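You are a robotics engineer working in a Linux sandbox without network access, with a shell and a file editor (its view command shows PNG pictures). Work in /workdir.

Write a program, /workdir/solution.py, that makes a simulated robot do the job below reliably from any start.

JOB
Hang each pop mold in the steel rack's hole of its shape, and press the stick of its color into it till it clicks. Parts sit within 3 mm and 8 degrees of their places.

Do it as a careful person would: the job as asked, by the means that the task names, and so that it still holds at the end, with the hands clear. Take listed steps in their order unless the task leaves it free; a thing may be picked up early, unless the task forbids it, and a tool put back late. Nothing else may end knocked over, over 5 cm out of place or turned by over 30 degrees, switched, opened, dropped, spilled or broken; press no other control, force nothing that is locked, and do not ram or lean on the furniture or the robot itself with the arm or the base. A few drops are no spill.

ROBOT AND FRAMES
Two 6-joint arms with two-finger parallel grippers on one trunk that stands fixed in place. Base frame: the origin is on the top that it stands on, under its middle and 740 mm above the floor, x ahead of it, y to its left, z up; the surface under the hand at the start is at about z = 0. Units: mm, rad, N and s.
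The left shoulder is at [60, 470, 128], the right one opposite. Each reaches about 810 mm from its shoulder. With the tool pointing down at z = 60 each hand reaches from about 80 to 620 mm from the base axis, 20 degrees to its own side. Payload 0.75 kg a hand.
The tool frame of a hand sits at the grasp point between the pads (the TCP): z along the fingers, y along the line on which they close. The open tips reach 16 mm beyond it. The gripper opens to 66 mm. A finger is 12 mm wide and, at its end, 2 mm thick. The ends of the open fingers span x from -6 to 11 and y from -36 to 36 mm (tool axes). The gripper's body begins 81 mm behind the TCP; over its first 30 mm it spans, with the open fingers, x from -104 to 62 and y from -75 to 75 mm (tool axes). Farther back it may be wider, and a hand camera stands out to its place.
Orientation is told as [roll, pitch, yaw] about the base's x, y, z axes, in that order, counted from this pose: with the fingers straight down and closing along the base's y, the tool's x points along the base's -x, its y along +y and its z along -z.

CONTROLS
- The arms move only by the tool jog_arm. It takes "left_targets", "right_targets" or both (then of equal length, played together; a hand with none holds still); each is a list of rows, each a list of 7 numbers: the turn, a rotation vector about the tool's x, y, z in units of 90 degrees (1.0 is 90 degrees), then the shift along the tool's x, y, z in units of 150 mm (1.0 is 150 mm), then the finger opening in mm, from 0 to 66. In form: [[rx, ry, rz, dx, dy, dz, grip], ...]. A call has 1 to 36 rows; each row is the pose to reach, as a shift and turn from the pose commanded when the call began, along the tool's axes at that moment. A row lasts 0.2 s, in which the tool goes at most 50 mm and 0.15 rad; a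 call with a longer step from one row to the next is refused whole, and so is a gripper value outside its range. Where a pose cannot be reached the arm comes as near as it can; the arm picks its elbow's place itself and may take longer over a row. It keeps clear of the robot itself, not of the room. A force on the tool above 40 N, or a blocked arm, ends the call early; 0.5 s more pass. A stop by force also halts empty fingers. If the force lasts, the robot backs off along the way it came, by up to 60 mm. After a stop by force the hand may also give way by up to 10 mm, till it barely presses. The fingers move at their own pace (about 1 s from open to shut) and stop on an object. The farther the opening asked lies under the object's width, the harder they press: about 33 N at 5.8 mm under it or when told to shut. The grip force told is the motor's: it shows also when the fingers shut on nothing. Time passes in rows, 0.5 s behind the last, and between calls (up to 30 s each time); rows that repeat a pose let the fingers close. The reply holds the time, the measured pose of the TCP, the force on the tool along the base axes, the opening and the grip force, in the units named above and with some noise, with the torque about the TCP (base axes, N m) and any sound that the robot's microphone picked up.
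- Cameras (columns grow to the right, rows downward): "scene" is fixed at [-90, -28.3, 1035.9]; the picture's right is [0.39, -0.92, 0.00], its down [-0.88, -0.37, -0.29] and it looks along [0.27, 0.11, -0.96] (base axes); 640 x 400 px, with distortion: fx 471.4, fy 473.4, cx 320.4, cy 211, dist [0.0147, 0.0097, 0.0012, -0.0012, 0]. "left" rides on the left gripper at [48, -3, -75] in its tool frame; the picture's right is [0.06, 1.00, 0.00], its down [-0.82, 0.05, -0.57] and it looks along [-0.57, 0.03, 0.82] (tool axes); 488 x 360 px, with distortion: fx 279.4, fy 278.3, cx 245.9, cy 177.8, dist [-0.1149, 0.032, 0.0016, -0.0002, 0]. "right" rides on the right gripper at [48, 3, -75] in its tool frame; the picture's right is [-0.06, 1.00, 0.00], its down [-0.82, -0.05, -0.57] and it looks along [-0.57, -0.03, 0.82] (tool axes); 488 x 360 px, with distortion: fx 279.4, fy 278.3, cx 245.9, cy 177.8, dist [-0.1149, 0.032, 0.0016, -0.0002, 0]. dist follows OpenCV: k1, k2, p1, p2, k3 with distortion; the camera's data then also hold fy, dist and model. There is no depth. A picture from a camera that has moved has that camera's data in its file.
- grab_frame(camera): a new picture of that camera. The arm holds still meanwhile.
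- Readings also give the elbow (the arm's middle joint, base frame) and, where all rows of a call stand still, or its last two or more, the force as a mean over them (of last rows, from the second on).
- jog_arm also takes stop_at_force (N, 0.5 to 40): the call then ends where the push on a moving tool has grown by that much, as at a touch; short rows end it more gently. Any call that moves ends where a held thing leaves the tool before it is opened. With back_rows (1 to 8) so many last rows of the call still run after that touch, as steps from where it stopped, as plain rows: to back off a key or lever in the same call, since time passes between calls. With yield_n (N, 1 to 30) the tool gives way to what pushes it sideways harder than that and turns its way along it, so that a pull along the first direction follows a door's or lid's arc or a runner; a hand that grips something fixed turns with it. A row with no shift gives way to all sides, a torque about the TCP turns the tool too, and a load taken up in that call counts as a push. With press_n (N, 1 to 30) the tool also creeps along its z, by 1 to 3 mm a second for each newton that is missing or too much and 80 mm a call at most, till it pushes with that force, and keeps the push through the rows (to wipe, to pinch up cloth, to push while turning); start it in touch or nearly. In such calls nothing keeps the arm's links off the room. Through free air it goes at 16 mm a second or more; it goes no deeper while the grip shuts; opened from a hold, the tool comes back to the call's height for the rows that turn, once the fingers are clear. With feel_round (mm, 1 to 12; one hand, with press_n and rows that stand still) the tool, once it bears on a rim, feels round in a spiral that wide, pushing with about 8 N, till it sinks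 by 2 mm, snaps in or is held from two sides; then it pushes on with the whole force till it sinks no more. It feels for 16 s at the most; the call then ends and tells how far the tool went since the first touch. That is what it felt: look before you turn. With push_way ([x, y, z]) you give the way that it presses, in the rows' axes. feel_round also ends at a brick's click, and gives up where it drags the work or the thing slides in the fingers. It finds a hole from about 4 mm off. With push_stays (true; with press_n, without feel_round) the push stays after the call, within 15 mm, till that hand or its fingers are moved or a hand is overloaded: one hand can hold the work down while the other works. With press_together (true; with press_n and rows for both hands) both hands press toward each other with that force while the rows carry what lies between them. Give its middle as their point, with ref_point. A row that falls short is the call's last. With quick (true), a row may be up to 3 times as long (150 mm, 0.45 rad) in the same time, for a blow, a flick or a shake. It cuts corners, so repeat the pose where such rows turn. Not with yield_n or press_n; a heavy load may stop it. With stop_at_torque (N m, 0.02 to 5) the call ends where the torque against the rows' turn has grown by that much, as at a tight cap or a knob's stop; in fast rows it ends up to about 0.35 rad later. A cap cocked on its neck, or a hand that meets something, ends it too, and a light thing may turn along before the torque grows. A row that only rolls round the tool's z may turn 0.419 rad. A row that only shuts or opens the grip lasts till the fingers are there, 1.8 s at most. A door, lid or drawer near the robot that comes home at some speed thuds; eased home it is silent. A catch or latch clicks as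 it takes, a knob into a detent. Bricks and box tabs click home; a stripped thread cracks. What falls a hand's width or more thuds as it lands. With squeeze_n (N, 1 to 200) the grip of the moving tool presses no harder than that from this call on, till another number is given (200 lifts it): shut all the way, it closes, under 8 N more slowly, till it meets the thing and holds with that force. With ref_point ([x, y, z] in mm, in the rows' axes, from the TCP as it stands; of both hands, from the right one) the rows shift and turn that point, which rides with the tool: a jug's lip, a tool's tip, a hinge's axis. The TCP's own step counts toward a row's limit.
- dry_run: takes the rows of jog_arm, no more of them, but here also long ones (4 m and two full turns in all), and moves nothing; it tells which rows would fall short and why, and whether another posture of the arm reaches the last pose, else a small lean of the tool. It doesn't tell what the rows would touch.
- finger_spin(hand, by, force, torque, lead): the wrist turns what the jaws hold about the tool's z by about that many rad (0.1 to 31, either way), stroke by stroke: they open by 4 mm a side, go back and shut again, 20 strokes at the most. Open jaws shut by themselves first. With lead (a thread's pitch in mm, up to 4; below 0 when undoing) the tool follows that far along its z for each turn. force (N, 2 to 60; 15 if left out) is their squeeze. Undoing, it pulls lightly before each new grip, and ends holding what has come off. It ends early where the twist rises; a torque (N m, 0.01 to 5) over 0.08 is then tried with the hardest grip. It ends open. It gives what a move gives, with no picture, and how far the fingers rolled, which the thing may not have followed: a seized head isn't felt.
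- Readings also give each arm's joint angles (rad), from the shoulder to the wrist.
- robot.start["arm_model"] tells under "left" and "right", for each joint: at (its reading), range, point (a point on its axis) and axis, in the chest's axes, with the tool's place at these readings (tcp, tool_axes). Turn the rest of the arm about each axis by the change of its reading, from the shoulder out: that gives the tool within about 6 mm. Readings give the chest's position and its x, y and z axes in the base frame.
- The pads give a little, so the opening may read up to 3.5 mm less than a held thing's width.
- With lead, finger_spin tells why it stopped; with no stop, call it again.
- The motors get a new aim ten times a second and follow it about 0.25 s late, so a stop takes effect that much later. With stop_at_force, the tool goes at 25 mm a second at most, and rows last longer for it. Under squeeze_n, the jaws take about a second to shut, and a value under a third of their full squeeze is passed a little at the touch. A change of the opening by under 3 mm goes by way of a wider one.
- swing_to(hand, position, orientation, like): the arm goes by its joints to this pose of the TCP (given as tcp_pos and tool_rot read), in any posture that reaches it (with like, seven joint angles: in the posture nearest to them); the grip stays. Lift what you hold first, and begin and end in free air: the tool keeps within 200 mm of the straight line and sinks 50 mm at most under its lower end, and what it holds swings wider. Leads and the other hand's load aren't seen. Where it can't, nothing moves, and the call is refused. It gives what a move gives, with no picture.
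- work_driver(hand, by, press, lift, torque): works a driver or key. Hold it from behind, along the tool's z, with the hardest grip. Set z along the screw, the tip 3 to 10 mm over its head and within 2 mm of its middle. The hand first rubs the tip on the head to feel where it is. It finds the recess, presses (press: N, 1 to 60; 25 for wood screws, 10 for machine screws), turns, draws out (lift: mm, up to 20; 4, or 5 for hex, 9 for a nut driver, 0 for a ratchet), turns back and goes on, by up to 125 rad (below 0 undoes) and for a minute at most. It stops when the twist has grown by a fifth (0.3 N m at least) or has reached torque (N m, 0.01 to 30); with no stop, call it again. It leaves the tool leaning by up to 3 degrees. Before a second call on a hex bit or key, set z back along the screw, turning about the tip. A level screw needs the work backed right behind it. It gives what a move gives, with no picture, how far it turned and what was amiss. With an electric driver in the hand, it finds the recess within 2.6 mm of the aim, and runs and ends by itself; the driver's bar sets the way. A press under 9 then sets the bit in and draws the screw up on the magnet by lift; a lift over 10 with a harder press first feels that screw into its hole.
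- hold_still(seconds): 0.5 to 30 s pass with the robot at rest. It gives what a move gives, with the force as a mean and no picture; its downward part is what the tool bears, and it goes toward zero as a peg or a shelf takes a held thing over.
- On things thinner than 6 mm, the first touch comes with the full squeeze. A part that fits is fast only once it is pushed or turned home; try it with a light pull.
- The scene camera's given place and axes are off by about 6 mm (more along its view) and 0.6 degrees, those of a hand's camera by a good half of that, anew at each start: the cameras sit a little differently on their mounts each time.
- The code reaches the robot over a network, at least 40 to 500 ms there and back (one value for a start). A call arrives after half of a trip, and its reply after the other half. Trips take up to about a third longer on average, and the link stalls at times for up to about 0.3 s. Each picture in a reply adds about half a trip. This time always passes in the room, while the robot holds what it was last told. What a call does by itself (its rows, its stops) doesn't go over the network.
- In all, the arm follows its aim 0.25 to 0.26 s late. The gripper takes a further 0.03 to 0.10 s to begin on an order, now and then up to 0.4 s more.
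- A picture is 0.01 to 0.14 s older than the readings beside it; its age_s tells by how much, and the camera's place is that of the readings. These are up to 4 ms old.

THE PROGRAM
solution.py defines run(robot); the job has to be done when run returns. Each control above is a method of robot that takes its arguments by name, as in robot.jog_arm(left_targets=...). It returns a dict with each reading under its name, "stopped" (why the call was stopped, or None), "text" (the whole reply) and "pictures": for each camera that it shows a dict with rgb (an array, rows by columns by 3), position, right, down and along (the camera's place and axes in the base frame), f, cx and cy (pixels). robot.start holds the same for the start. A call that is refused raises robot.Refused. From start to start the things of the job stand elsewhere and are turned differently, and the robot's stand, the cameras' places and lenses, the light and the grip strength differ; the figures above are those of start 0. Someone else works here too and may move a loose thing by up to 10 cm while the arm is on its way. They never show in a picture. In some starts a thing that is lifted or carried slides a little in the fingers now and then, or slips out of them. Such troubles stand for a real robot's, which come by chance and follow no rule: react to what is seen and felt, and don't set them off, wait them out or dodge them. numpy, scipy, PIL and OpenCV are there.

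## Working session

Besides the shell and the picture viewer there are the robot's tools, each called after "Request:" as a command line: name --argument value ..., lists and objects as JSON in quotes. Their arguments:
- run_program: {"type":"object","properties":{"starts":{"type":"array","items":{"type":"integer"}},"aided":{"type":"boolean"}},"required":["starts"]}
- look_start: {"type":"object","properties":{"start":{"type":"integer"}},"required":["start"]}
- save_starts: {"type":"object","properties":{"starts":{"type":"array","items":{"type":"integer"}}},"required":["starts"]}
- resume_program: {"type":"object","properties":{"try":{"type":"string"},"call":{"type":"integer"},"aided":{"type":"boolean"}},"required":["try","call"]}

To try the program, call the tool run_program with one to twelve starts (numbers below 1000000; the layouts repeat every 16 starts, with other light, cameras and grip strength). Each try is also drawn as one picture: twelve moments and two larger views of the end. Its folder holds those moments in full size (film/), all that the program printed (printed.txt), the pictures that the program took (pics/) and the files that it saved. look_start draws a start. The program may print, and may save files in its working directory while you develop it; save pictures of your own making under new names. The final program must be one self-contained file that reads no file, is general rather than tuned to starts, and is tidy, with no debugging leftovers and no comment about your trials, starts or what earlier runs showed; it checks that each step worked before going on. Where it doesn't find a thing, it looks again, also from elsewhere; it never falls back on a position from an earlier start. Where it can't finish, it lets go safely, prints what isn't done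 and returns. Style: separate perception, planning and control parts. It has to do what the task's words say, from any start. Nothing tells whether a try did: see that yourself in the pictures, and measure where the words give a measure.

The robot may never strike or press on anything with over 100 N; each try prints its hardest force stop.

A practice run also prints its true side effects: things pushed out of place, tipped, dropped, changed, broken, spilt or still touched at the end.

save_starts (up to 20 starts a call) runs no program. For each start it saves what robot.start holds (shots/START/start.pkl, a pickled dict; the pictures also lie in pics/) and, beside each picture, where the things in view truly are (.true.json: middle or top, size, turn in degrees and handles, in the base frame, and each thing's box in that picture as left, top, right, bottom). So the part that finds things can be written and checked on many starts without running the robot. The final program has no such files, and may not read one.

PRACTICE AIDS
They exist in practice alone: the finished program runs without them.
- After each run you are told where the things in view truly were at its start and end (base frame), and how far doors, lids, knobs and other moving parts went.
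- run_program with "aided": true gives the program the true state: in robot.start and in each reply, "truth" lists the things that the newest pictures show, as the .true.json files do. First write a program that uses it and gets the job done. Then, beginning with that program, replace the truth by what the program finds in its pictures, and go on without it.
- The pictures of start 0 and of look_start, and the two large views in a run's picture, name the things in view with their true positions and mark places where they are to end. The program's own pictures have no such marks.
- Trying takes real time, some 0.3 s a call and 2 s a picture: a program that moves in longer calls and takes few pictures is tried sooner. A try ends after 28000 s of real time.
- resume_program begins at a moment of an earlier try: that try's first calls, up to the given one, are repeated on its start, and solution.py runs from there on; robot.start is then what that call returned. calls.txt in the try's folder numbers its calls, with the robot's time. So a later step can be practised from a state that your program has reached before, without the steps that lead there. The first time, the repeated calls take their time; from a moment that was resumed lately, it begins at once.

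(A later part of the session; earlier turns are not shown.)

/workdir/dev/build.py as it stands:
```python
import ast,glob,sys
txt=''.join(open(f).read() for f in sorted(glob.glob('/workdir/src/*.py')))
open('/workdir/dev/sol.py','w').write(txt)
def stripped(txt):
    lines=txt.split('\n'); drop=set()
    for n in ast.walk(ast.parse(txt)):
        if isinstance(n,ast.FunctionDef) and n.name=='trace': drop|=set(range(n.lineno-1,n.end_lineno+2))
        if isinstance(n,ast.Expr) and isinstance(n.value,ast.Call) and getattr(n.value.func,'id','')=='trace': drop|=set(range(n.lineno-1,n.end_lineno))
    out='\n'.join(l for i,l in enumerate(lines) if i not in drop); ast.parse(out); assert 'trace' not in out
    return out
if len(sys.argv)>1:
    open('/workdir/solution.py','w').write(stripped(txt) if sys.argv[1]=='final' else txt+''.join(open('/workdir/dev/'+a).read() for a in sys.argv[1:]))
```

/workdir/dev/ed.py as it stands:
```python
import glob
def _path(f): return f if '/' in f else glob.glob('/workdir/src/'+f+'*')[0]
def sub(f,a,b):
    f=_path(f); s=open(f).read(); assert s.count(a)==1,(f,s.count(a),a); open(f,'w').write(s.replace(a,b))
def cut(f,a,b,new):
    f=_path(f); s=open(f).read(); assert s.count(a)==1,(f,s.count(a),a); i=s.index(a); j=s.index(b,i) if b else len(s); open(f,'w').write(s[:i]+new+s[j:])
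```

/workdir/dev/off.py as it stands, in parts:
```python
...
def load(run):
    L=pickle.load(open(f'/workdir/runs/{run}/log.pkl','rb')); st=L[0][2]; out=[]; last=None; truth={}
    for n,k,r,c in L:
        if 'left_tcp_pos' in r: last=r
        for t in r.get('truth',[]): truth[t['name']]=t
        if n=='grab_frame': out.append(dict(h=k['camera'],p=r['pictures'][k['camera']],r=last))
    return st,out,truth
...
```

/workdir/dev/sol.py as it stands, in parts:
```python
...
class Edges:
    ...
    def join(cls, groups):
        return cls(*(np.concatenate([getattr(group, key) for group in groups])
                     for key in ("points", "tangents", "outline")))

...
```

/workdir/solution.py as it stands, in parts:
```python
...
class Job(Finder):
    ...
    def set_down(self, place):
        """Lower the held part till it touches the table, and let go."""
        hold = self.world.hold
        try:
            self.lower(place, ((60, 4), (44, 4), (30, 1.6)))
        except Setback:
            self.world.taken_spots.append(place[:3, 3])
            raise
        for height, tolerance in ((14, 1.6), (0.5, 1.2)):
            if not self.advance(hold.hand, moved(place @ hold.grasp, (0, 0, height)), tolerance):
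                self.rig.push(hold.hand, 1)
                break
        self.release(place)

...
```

View /workdir/view/s5001.png

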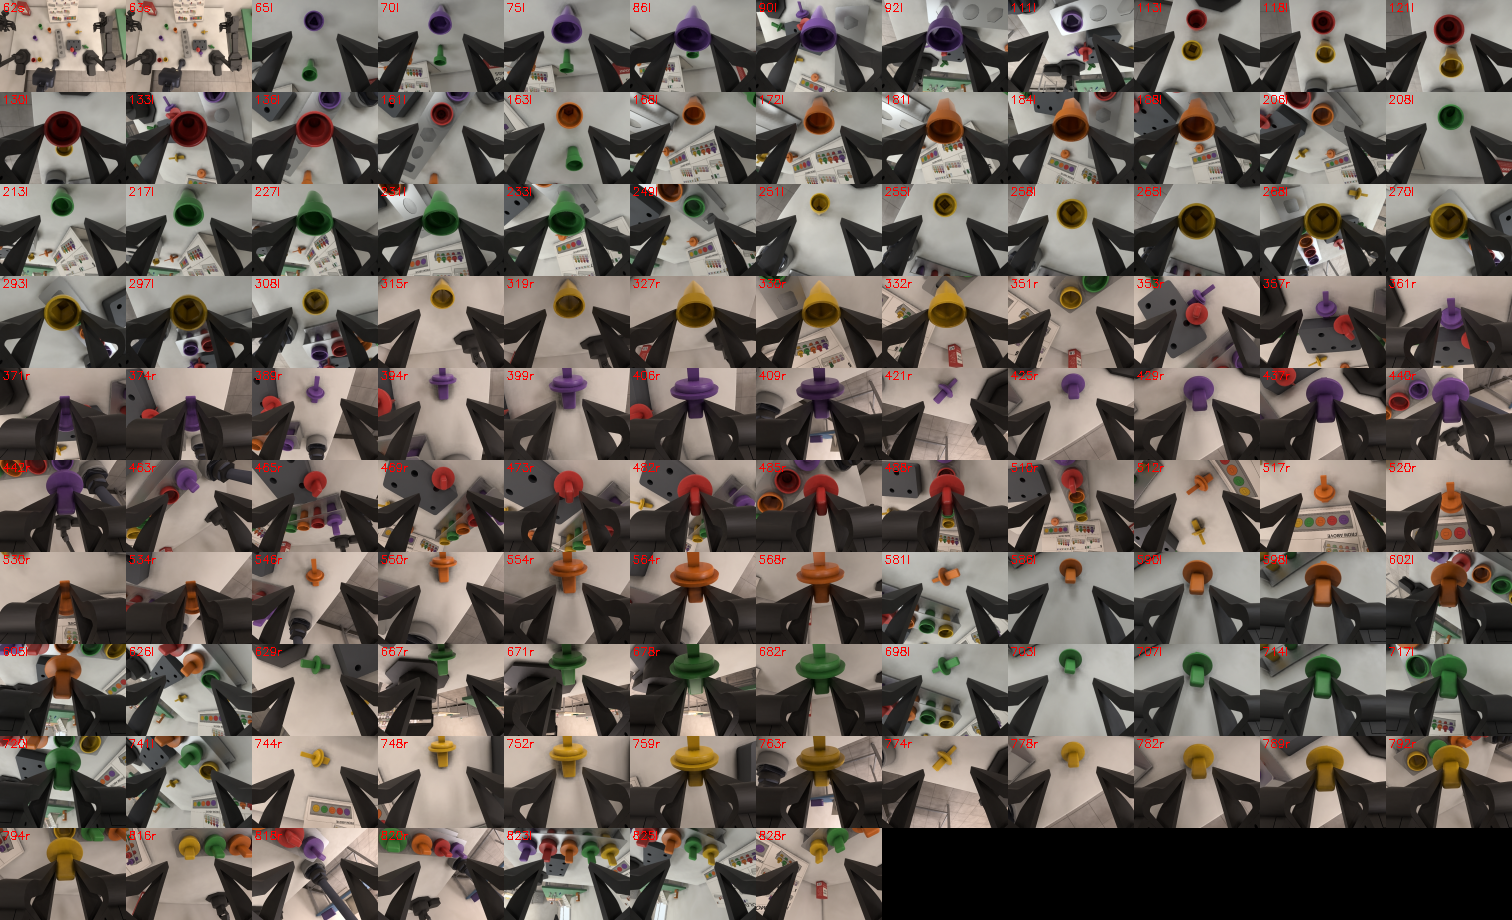

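View /workdir/view/s5006.png

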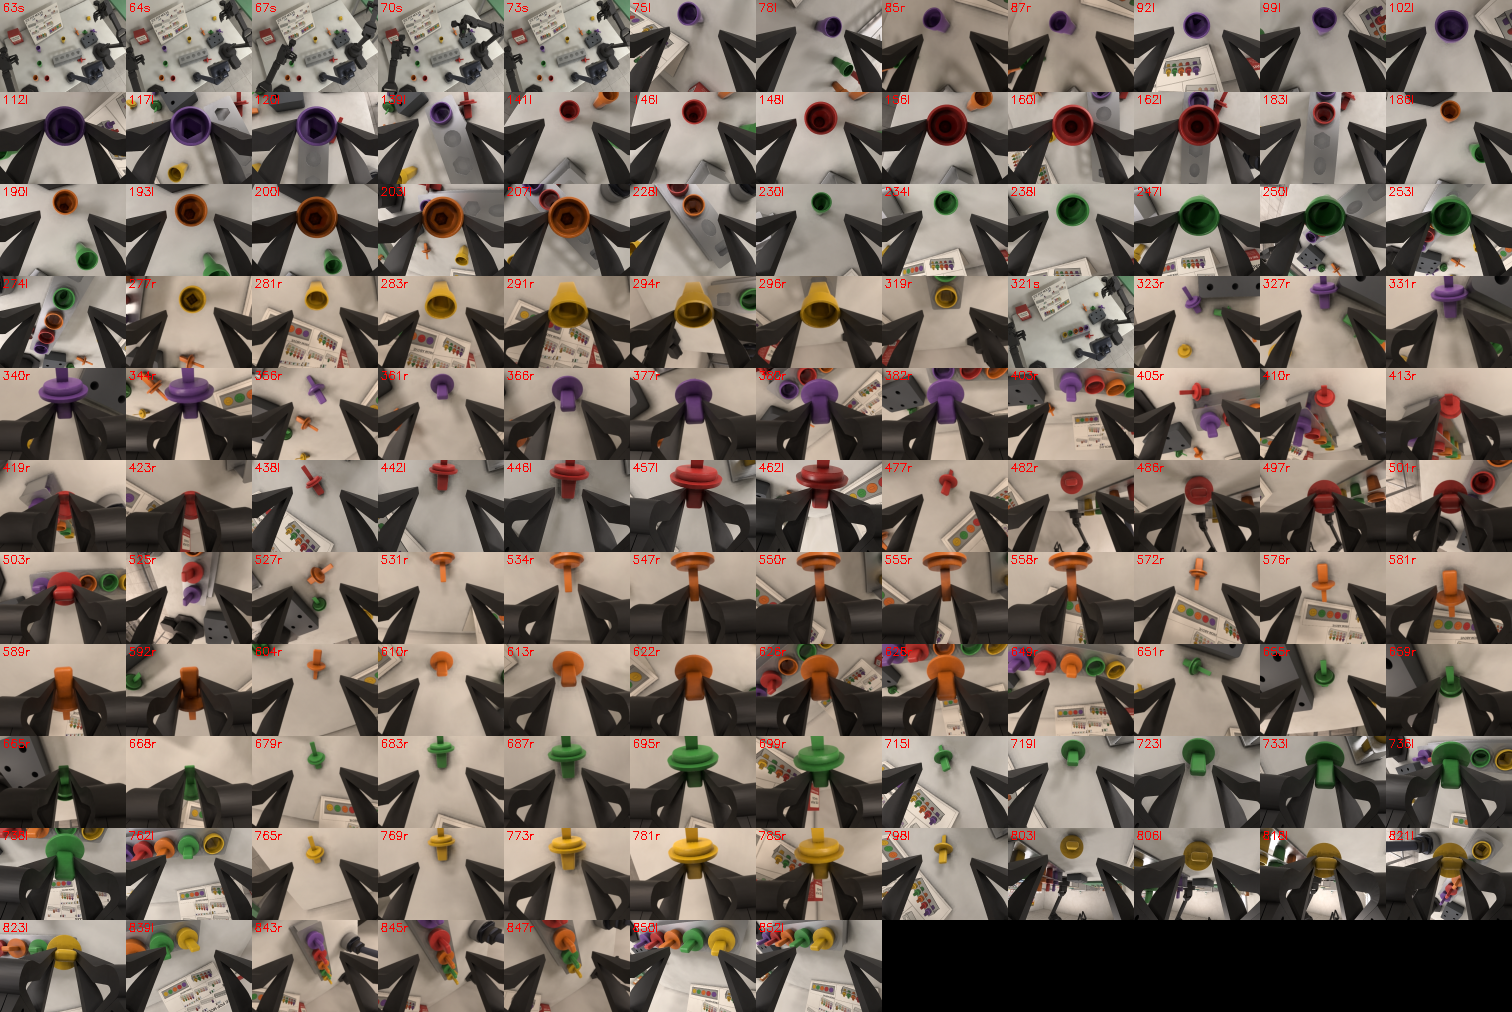

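```bash
cd /workdir && python3 - <<'EOF'
import glob,json,cv2,numpy as np
def pics(run):
    fs=sorted(glob.glob(f'runs/{run}/pics/*.png'),key=lambda f:int(f.split('/')[-1].split('_')[0]))[3:]
    calls=[l.split() for l in open(f'runs/{run}/calls.txt')]
    g=[i for i,c in enumerate(calls) if c[3]=='grab_frame']
    return fs,calls,g
ims=[]
for run,ns in (('028_start5001',(268,270,293,297)),('028_start5006',(547,550,555,558))):
    fs,calls,g=pics(run); print(run,len(fs),len(g))
    idx=[i for i,f in enumerate(fs) if int(f.split('/')[-1].split('_')[0]) in ns]
    for i in idx:
        j=json.load(open(fs[i][:-4]+'.json')); print(fs[i].split('/')[-1],calls[g[i]][:2],np.round(j.get('position',[0,0,0])))
        ims.append(cv2.resize(cv2.imread(fs[i]),(378,279)))
    print(' '.join(f"{c[1]}{c[3][0]}" for c in calls[g[idx[0]]:g[idx[-1]]+14]))
cv2.imwrite('view/a.png',np.vstack([np.hstack(ims[:4]),np.hstack(ims[4:])]))
EOF
```

```text
028_start5001 130 130
268_left.png ['231', '472.0'] [411. -15. 280.]
270_left.png ['233', '476.2'] [386. -31. 262.]
293_left.png ['255', '510.5'] [382. -32. 267.]
297_left.png ['258', '520.2'] [128. 126. 258.]
472.0g 476.1j 476.2g 478.1j 479.7j 481.3j 482.8j 484.2j 485.7j 487.1j 488.8j 490.2j 491.9j 493.6j 495.0j 496.5j 498.1j 499.6j 501.3j 502.7j 504.2j 507.4j 508.5j 510.4j 510.5g 514.0d 520.0j 520.2g 522.4j 524.2j 526.1j 527.5j 529.2j 530.9j 532.3j 534.0j 536.8j 538.3j 538.5g 542.0d 542.1d
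028_start5006 142 142
547_right.png ['499', '1113.1'] [ 391. -320.  208.]
550_right.png ['502', '1121.9'] [342. -95. 214.]
555_right.png ['507', '1130.3'] [343. -99. 211.]
558_right.png ['510', '1136.8'] [ 430. -182.  212.]
1113.1g 1117.7d 1121.6j 1121.9g 1124.4j 1126.3j 1128.8j 1130.0j 1130.3g 1133.4d 1136.4j 1136.8g 1139.3j 1141.2j 1143.0j 1144.7j 1146.4j 1148.0j 1149.9j 1151.7j 1153.2j 1156.2j 1157.9j 1159.8j 1160.1g
```

View /workdir/view/a.png

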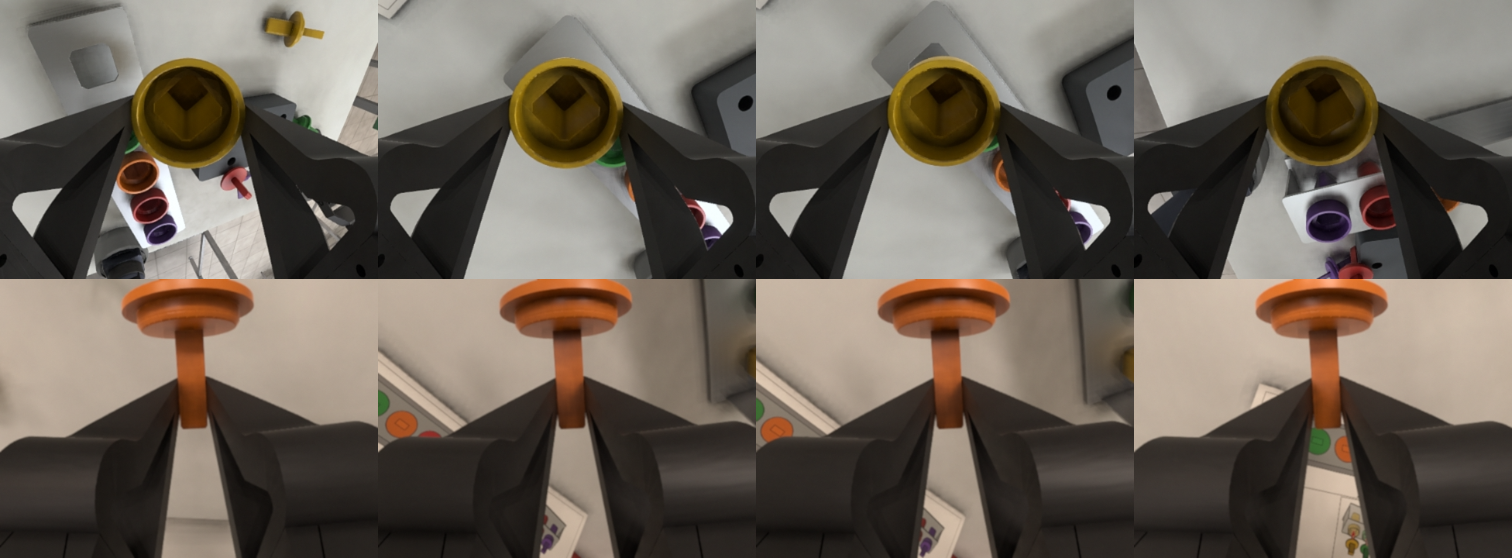

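View /workdir/view/s5000.png

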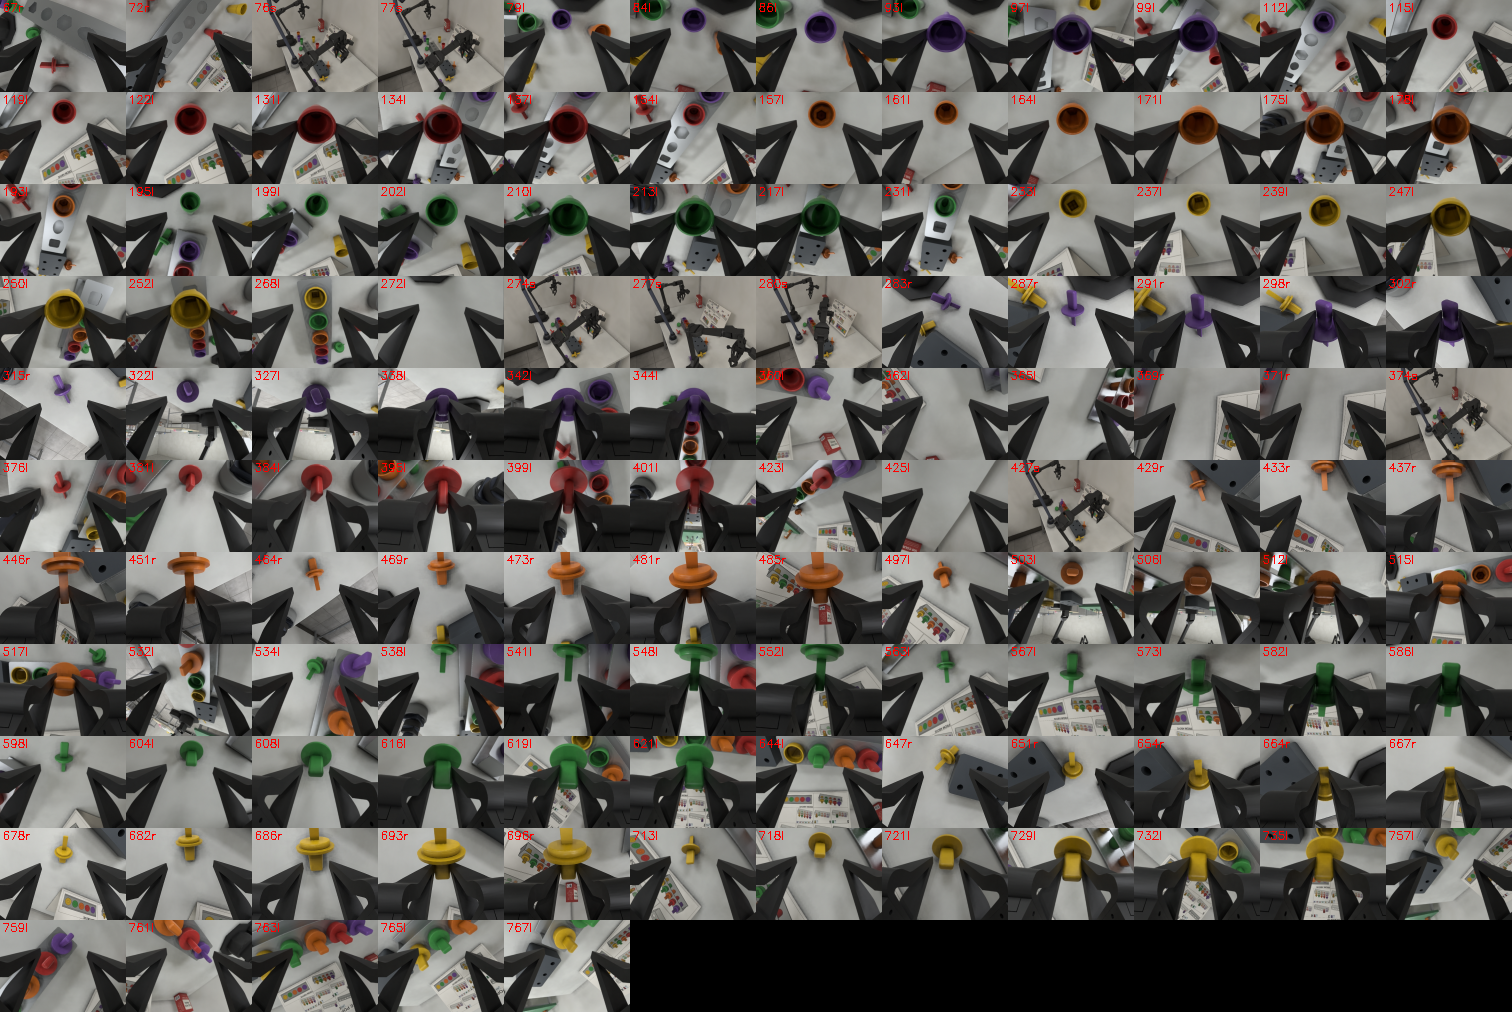

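View /workdir/view/s5005.png

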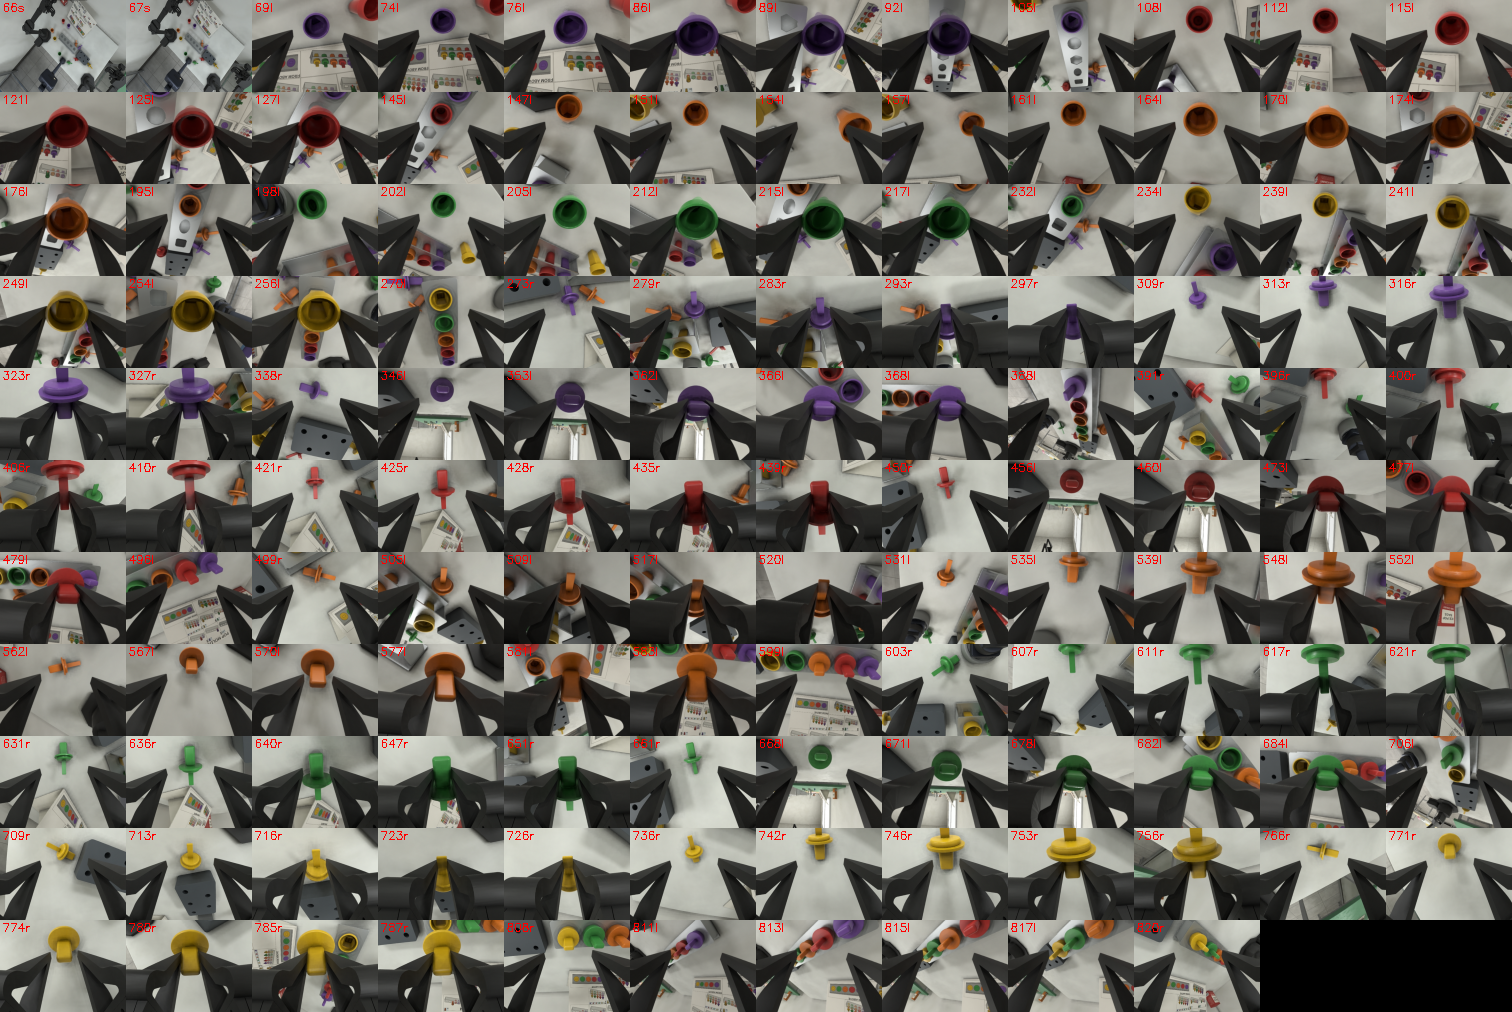

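View /workdir/view/s5010.png

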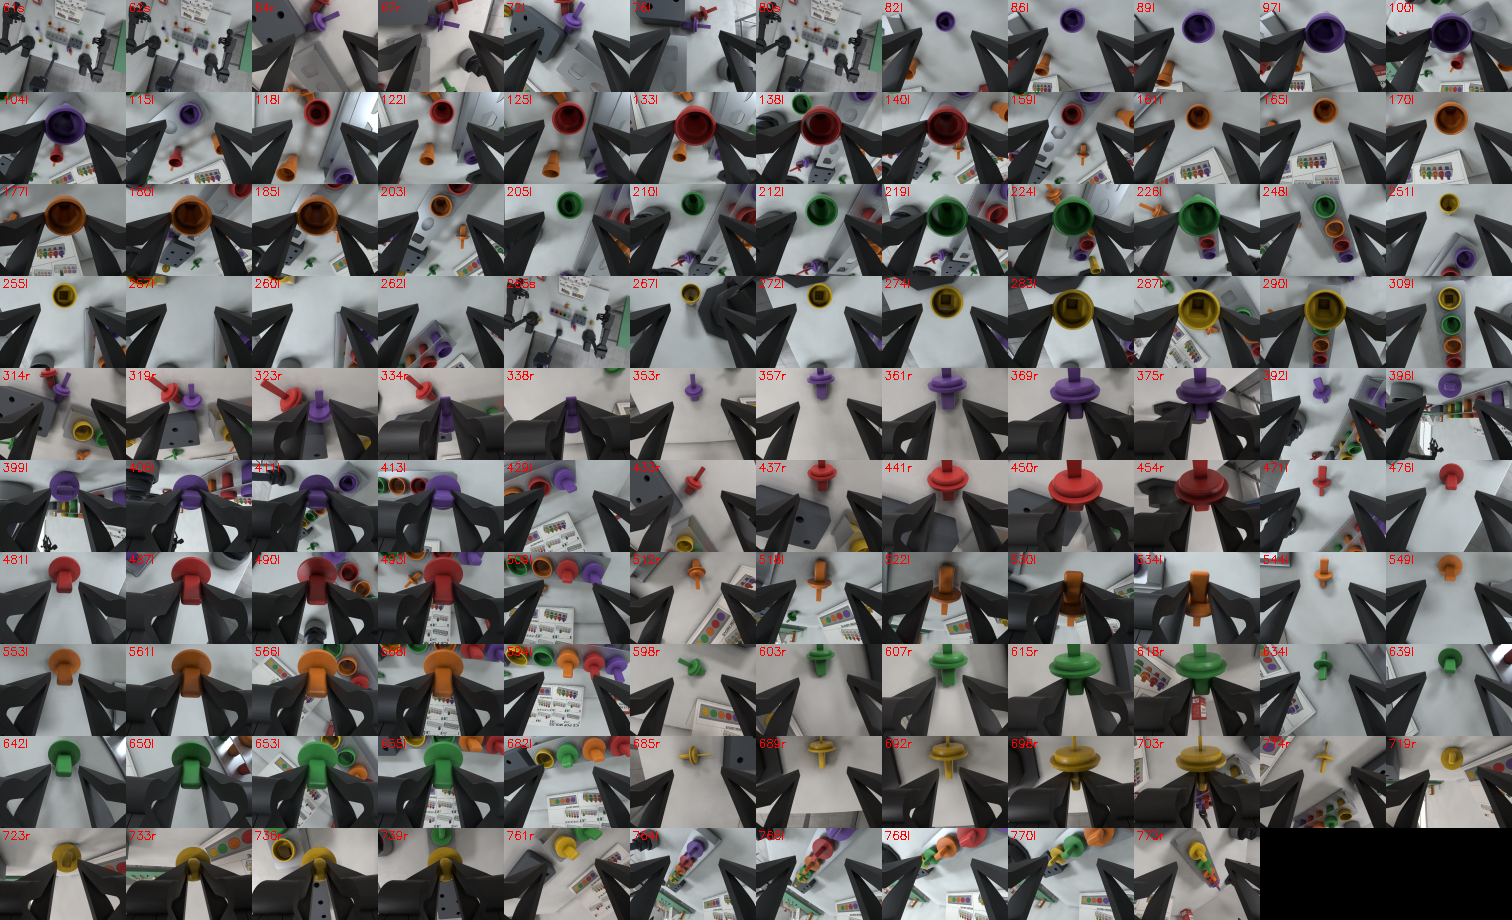

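View /workdir/view/s5007.png

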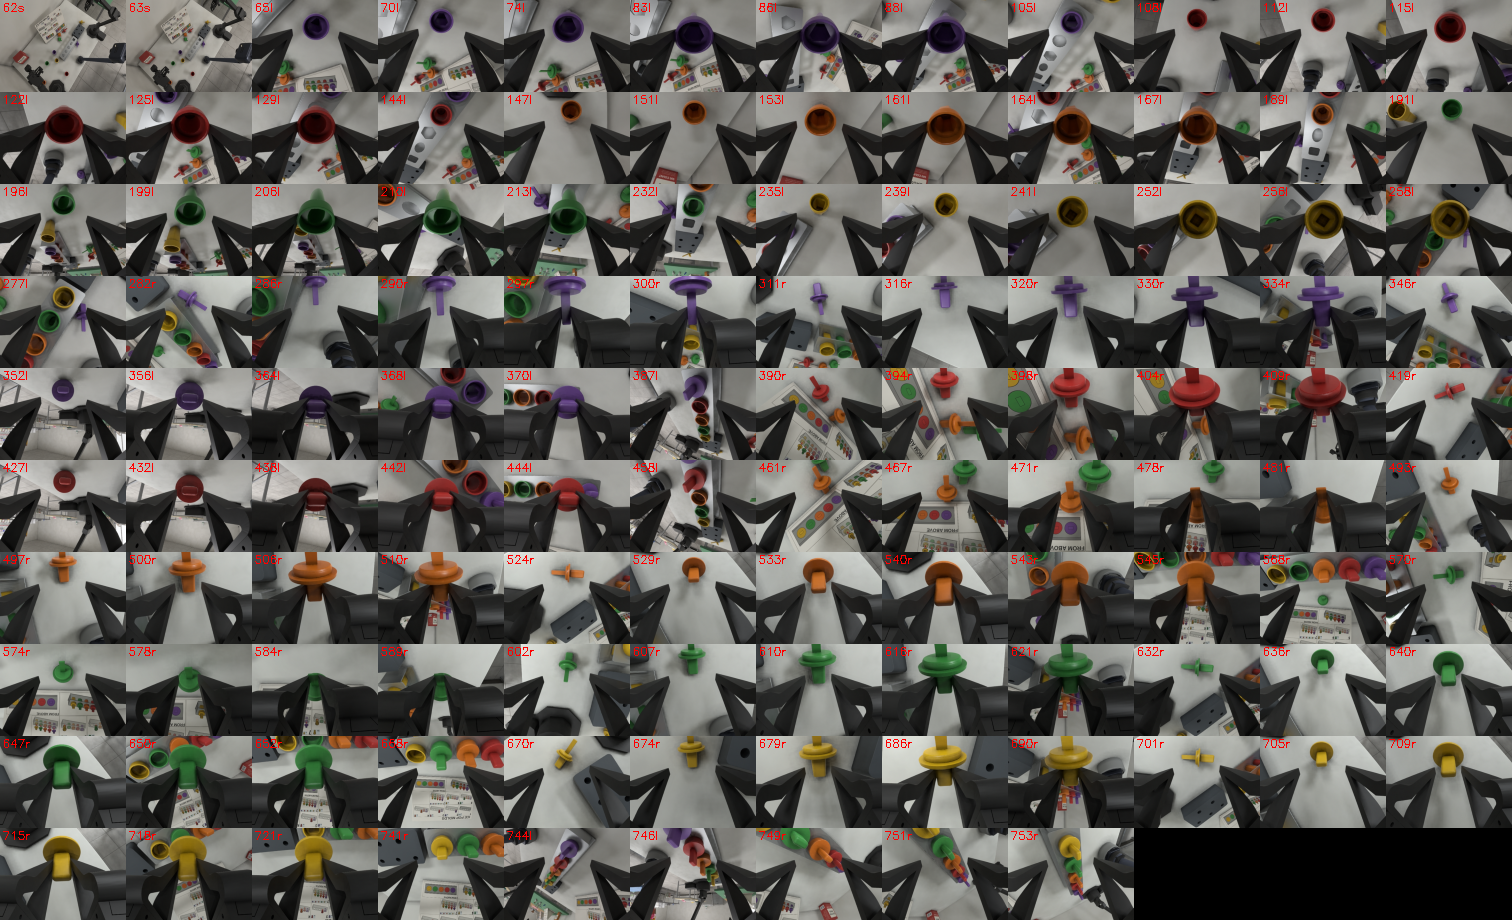

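```bash
cd /workdir/dev && python3 - <<'EOF'
from ed import *
sub('i_','((60, 4), (44, 4), (30, 1.6))','((60, 4), (44, 1.6), (30, 1.6))')
EOF
cd /workdir && python3 dev/build.py final && diff solution.py dev/final_v3.py; python3 -m py_compile solution.py && cp solution.py dev/final_v4.py; awk 'length>120' solution.py | wc -l; rm -rf __pycache__
```

```text
2426c2426
<             self.lower(place, ((60, 4), (44, 1.6), (30, 1.6)))
---
>             self.lower(place, ((60, 4), (44, 4), (30, 1.6)))
0
```

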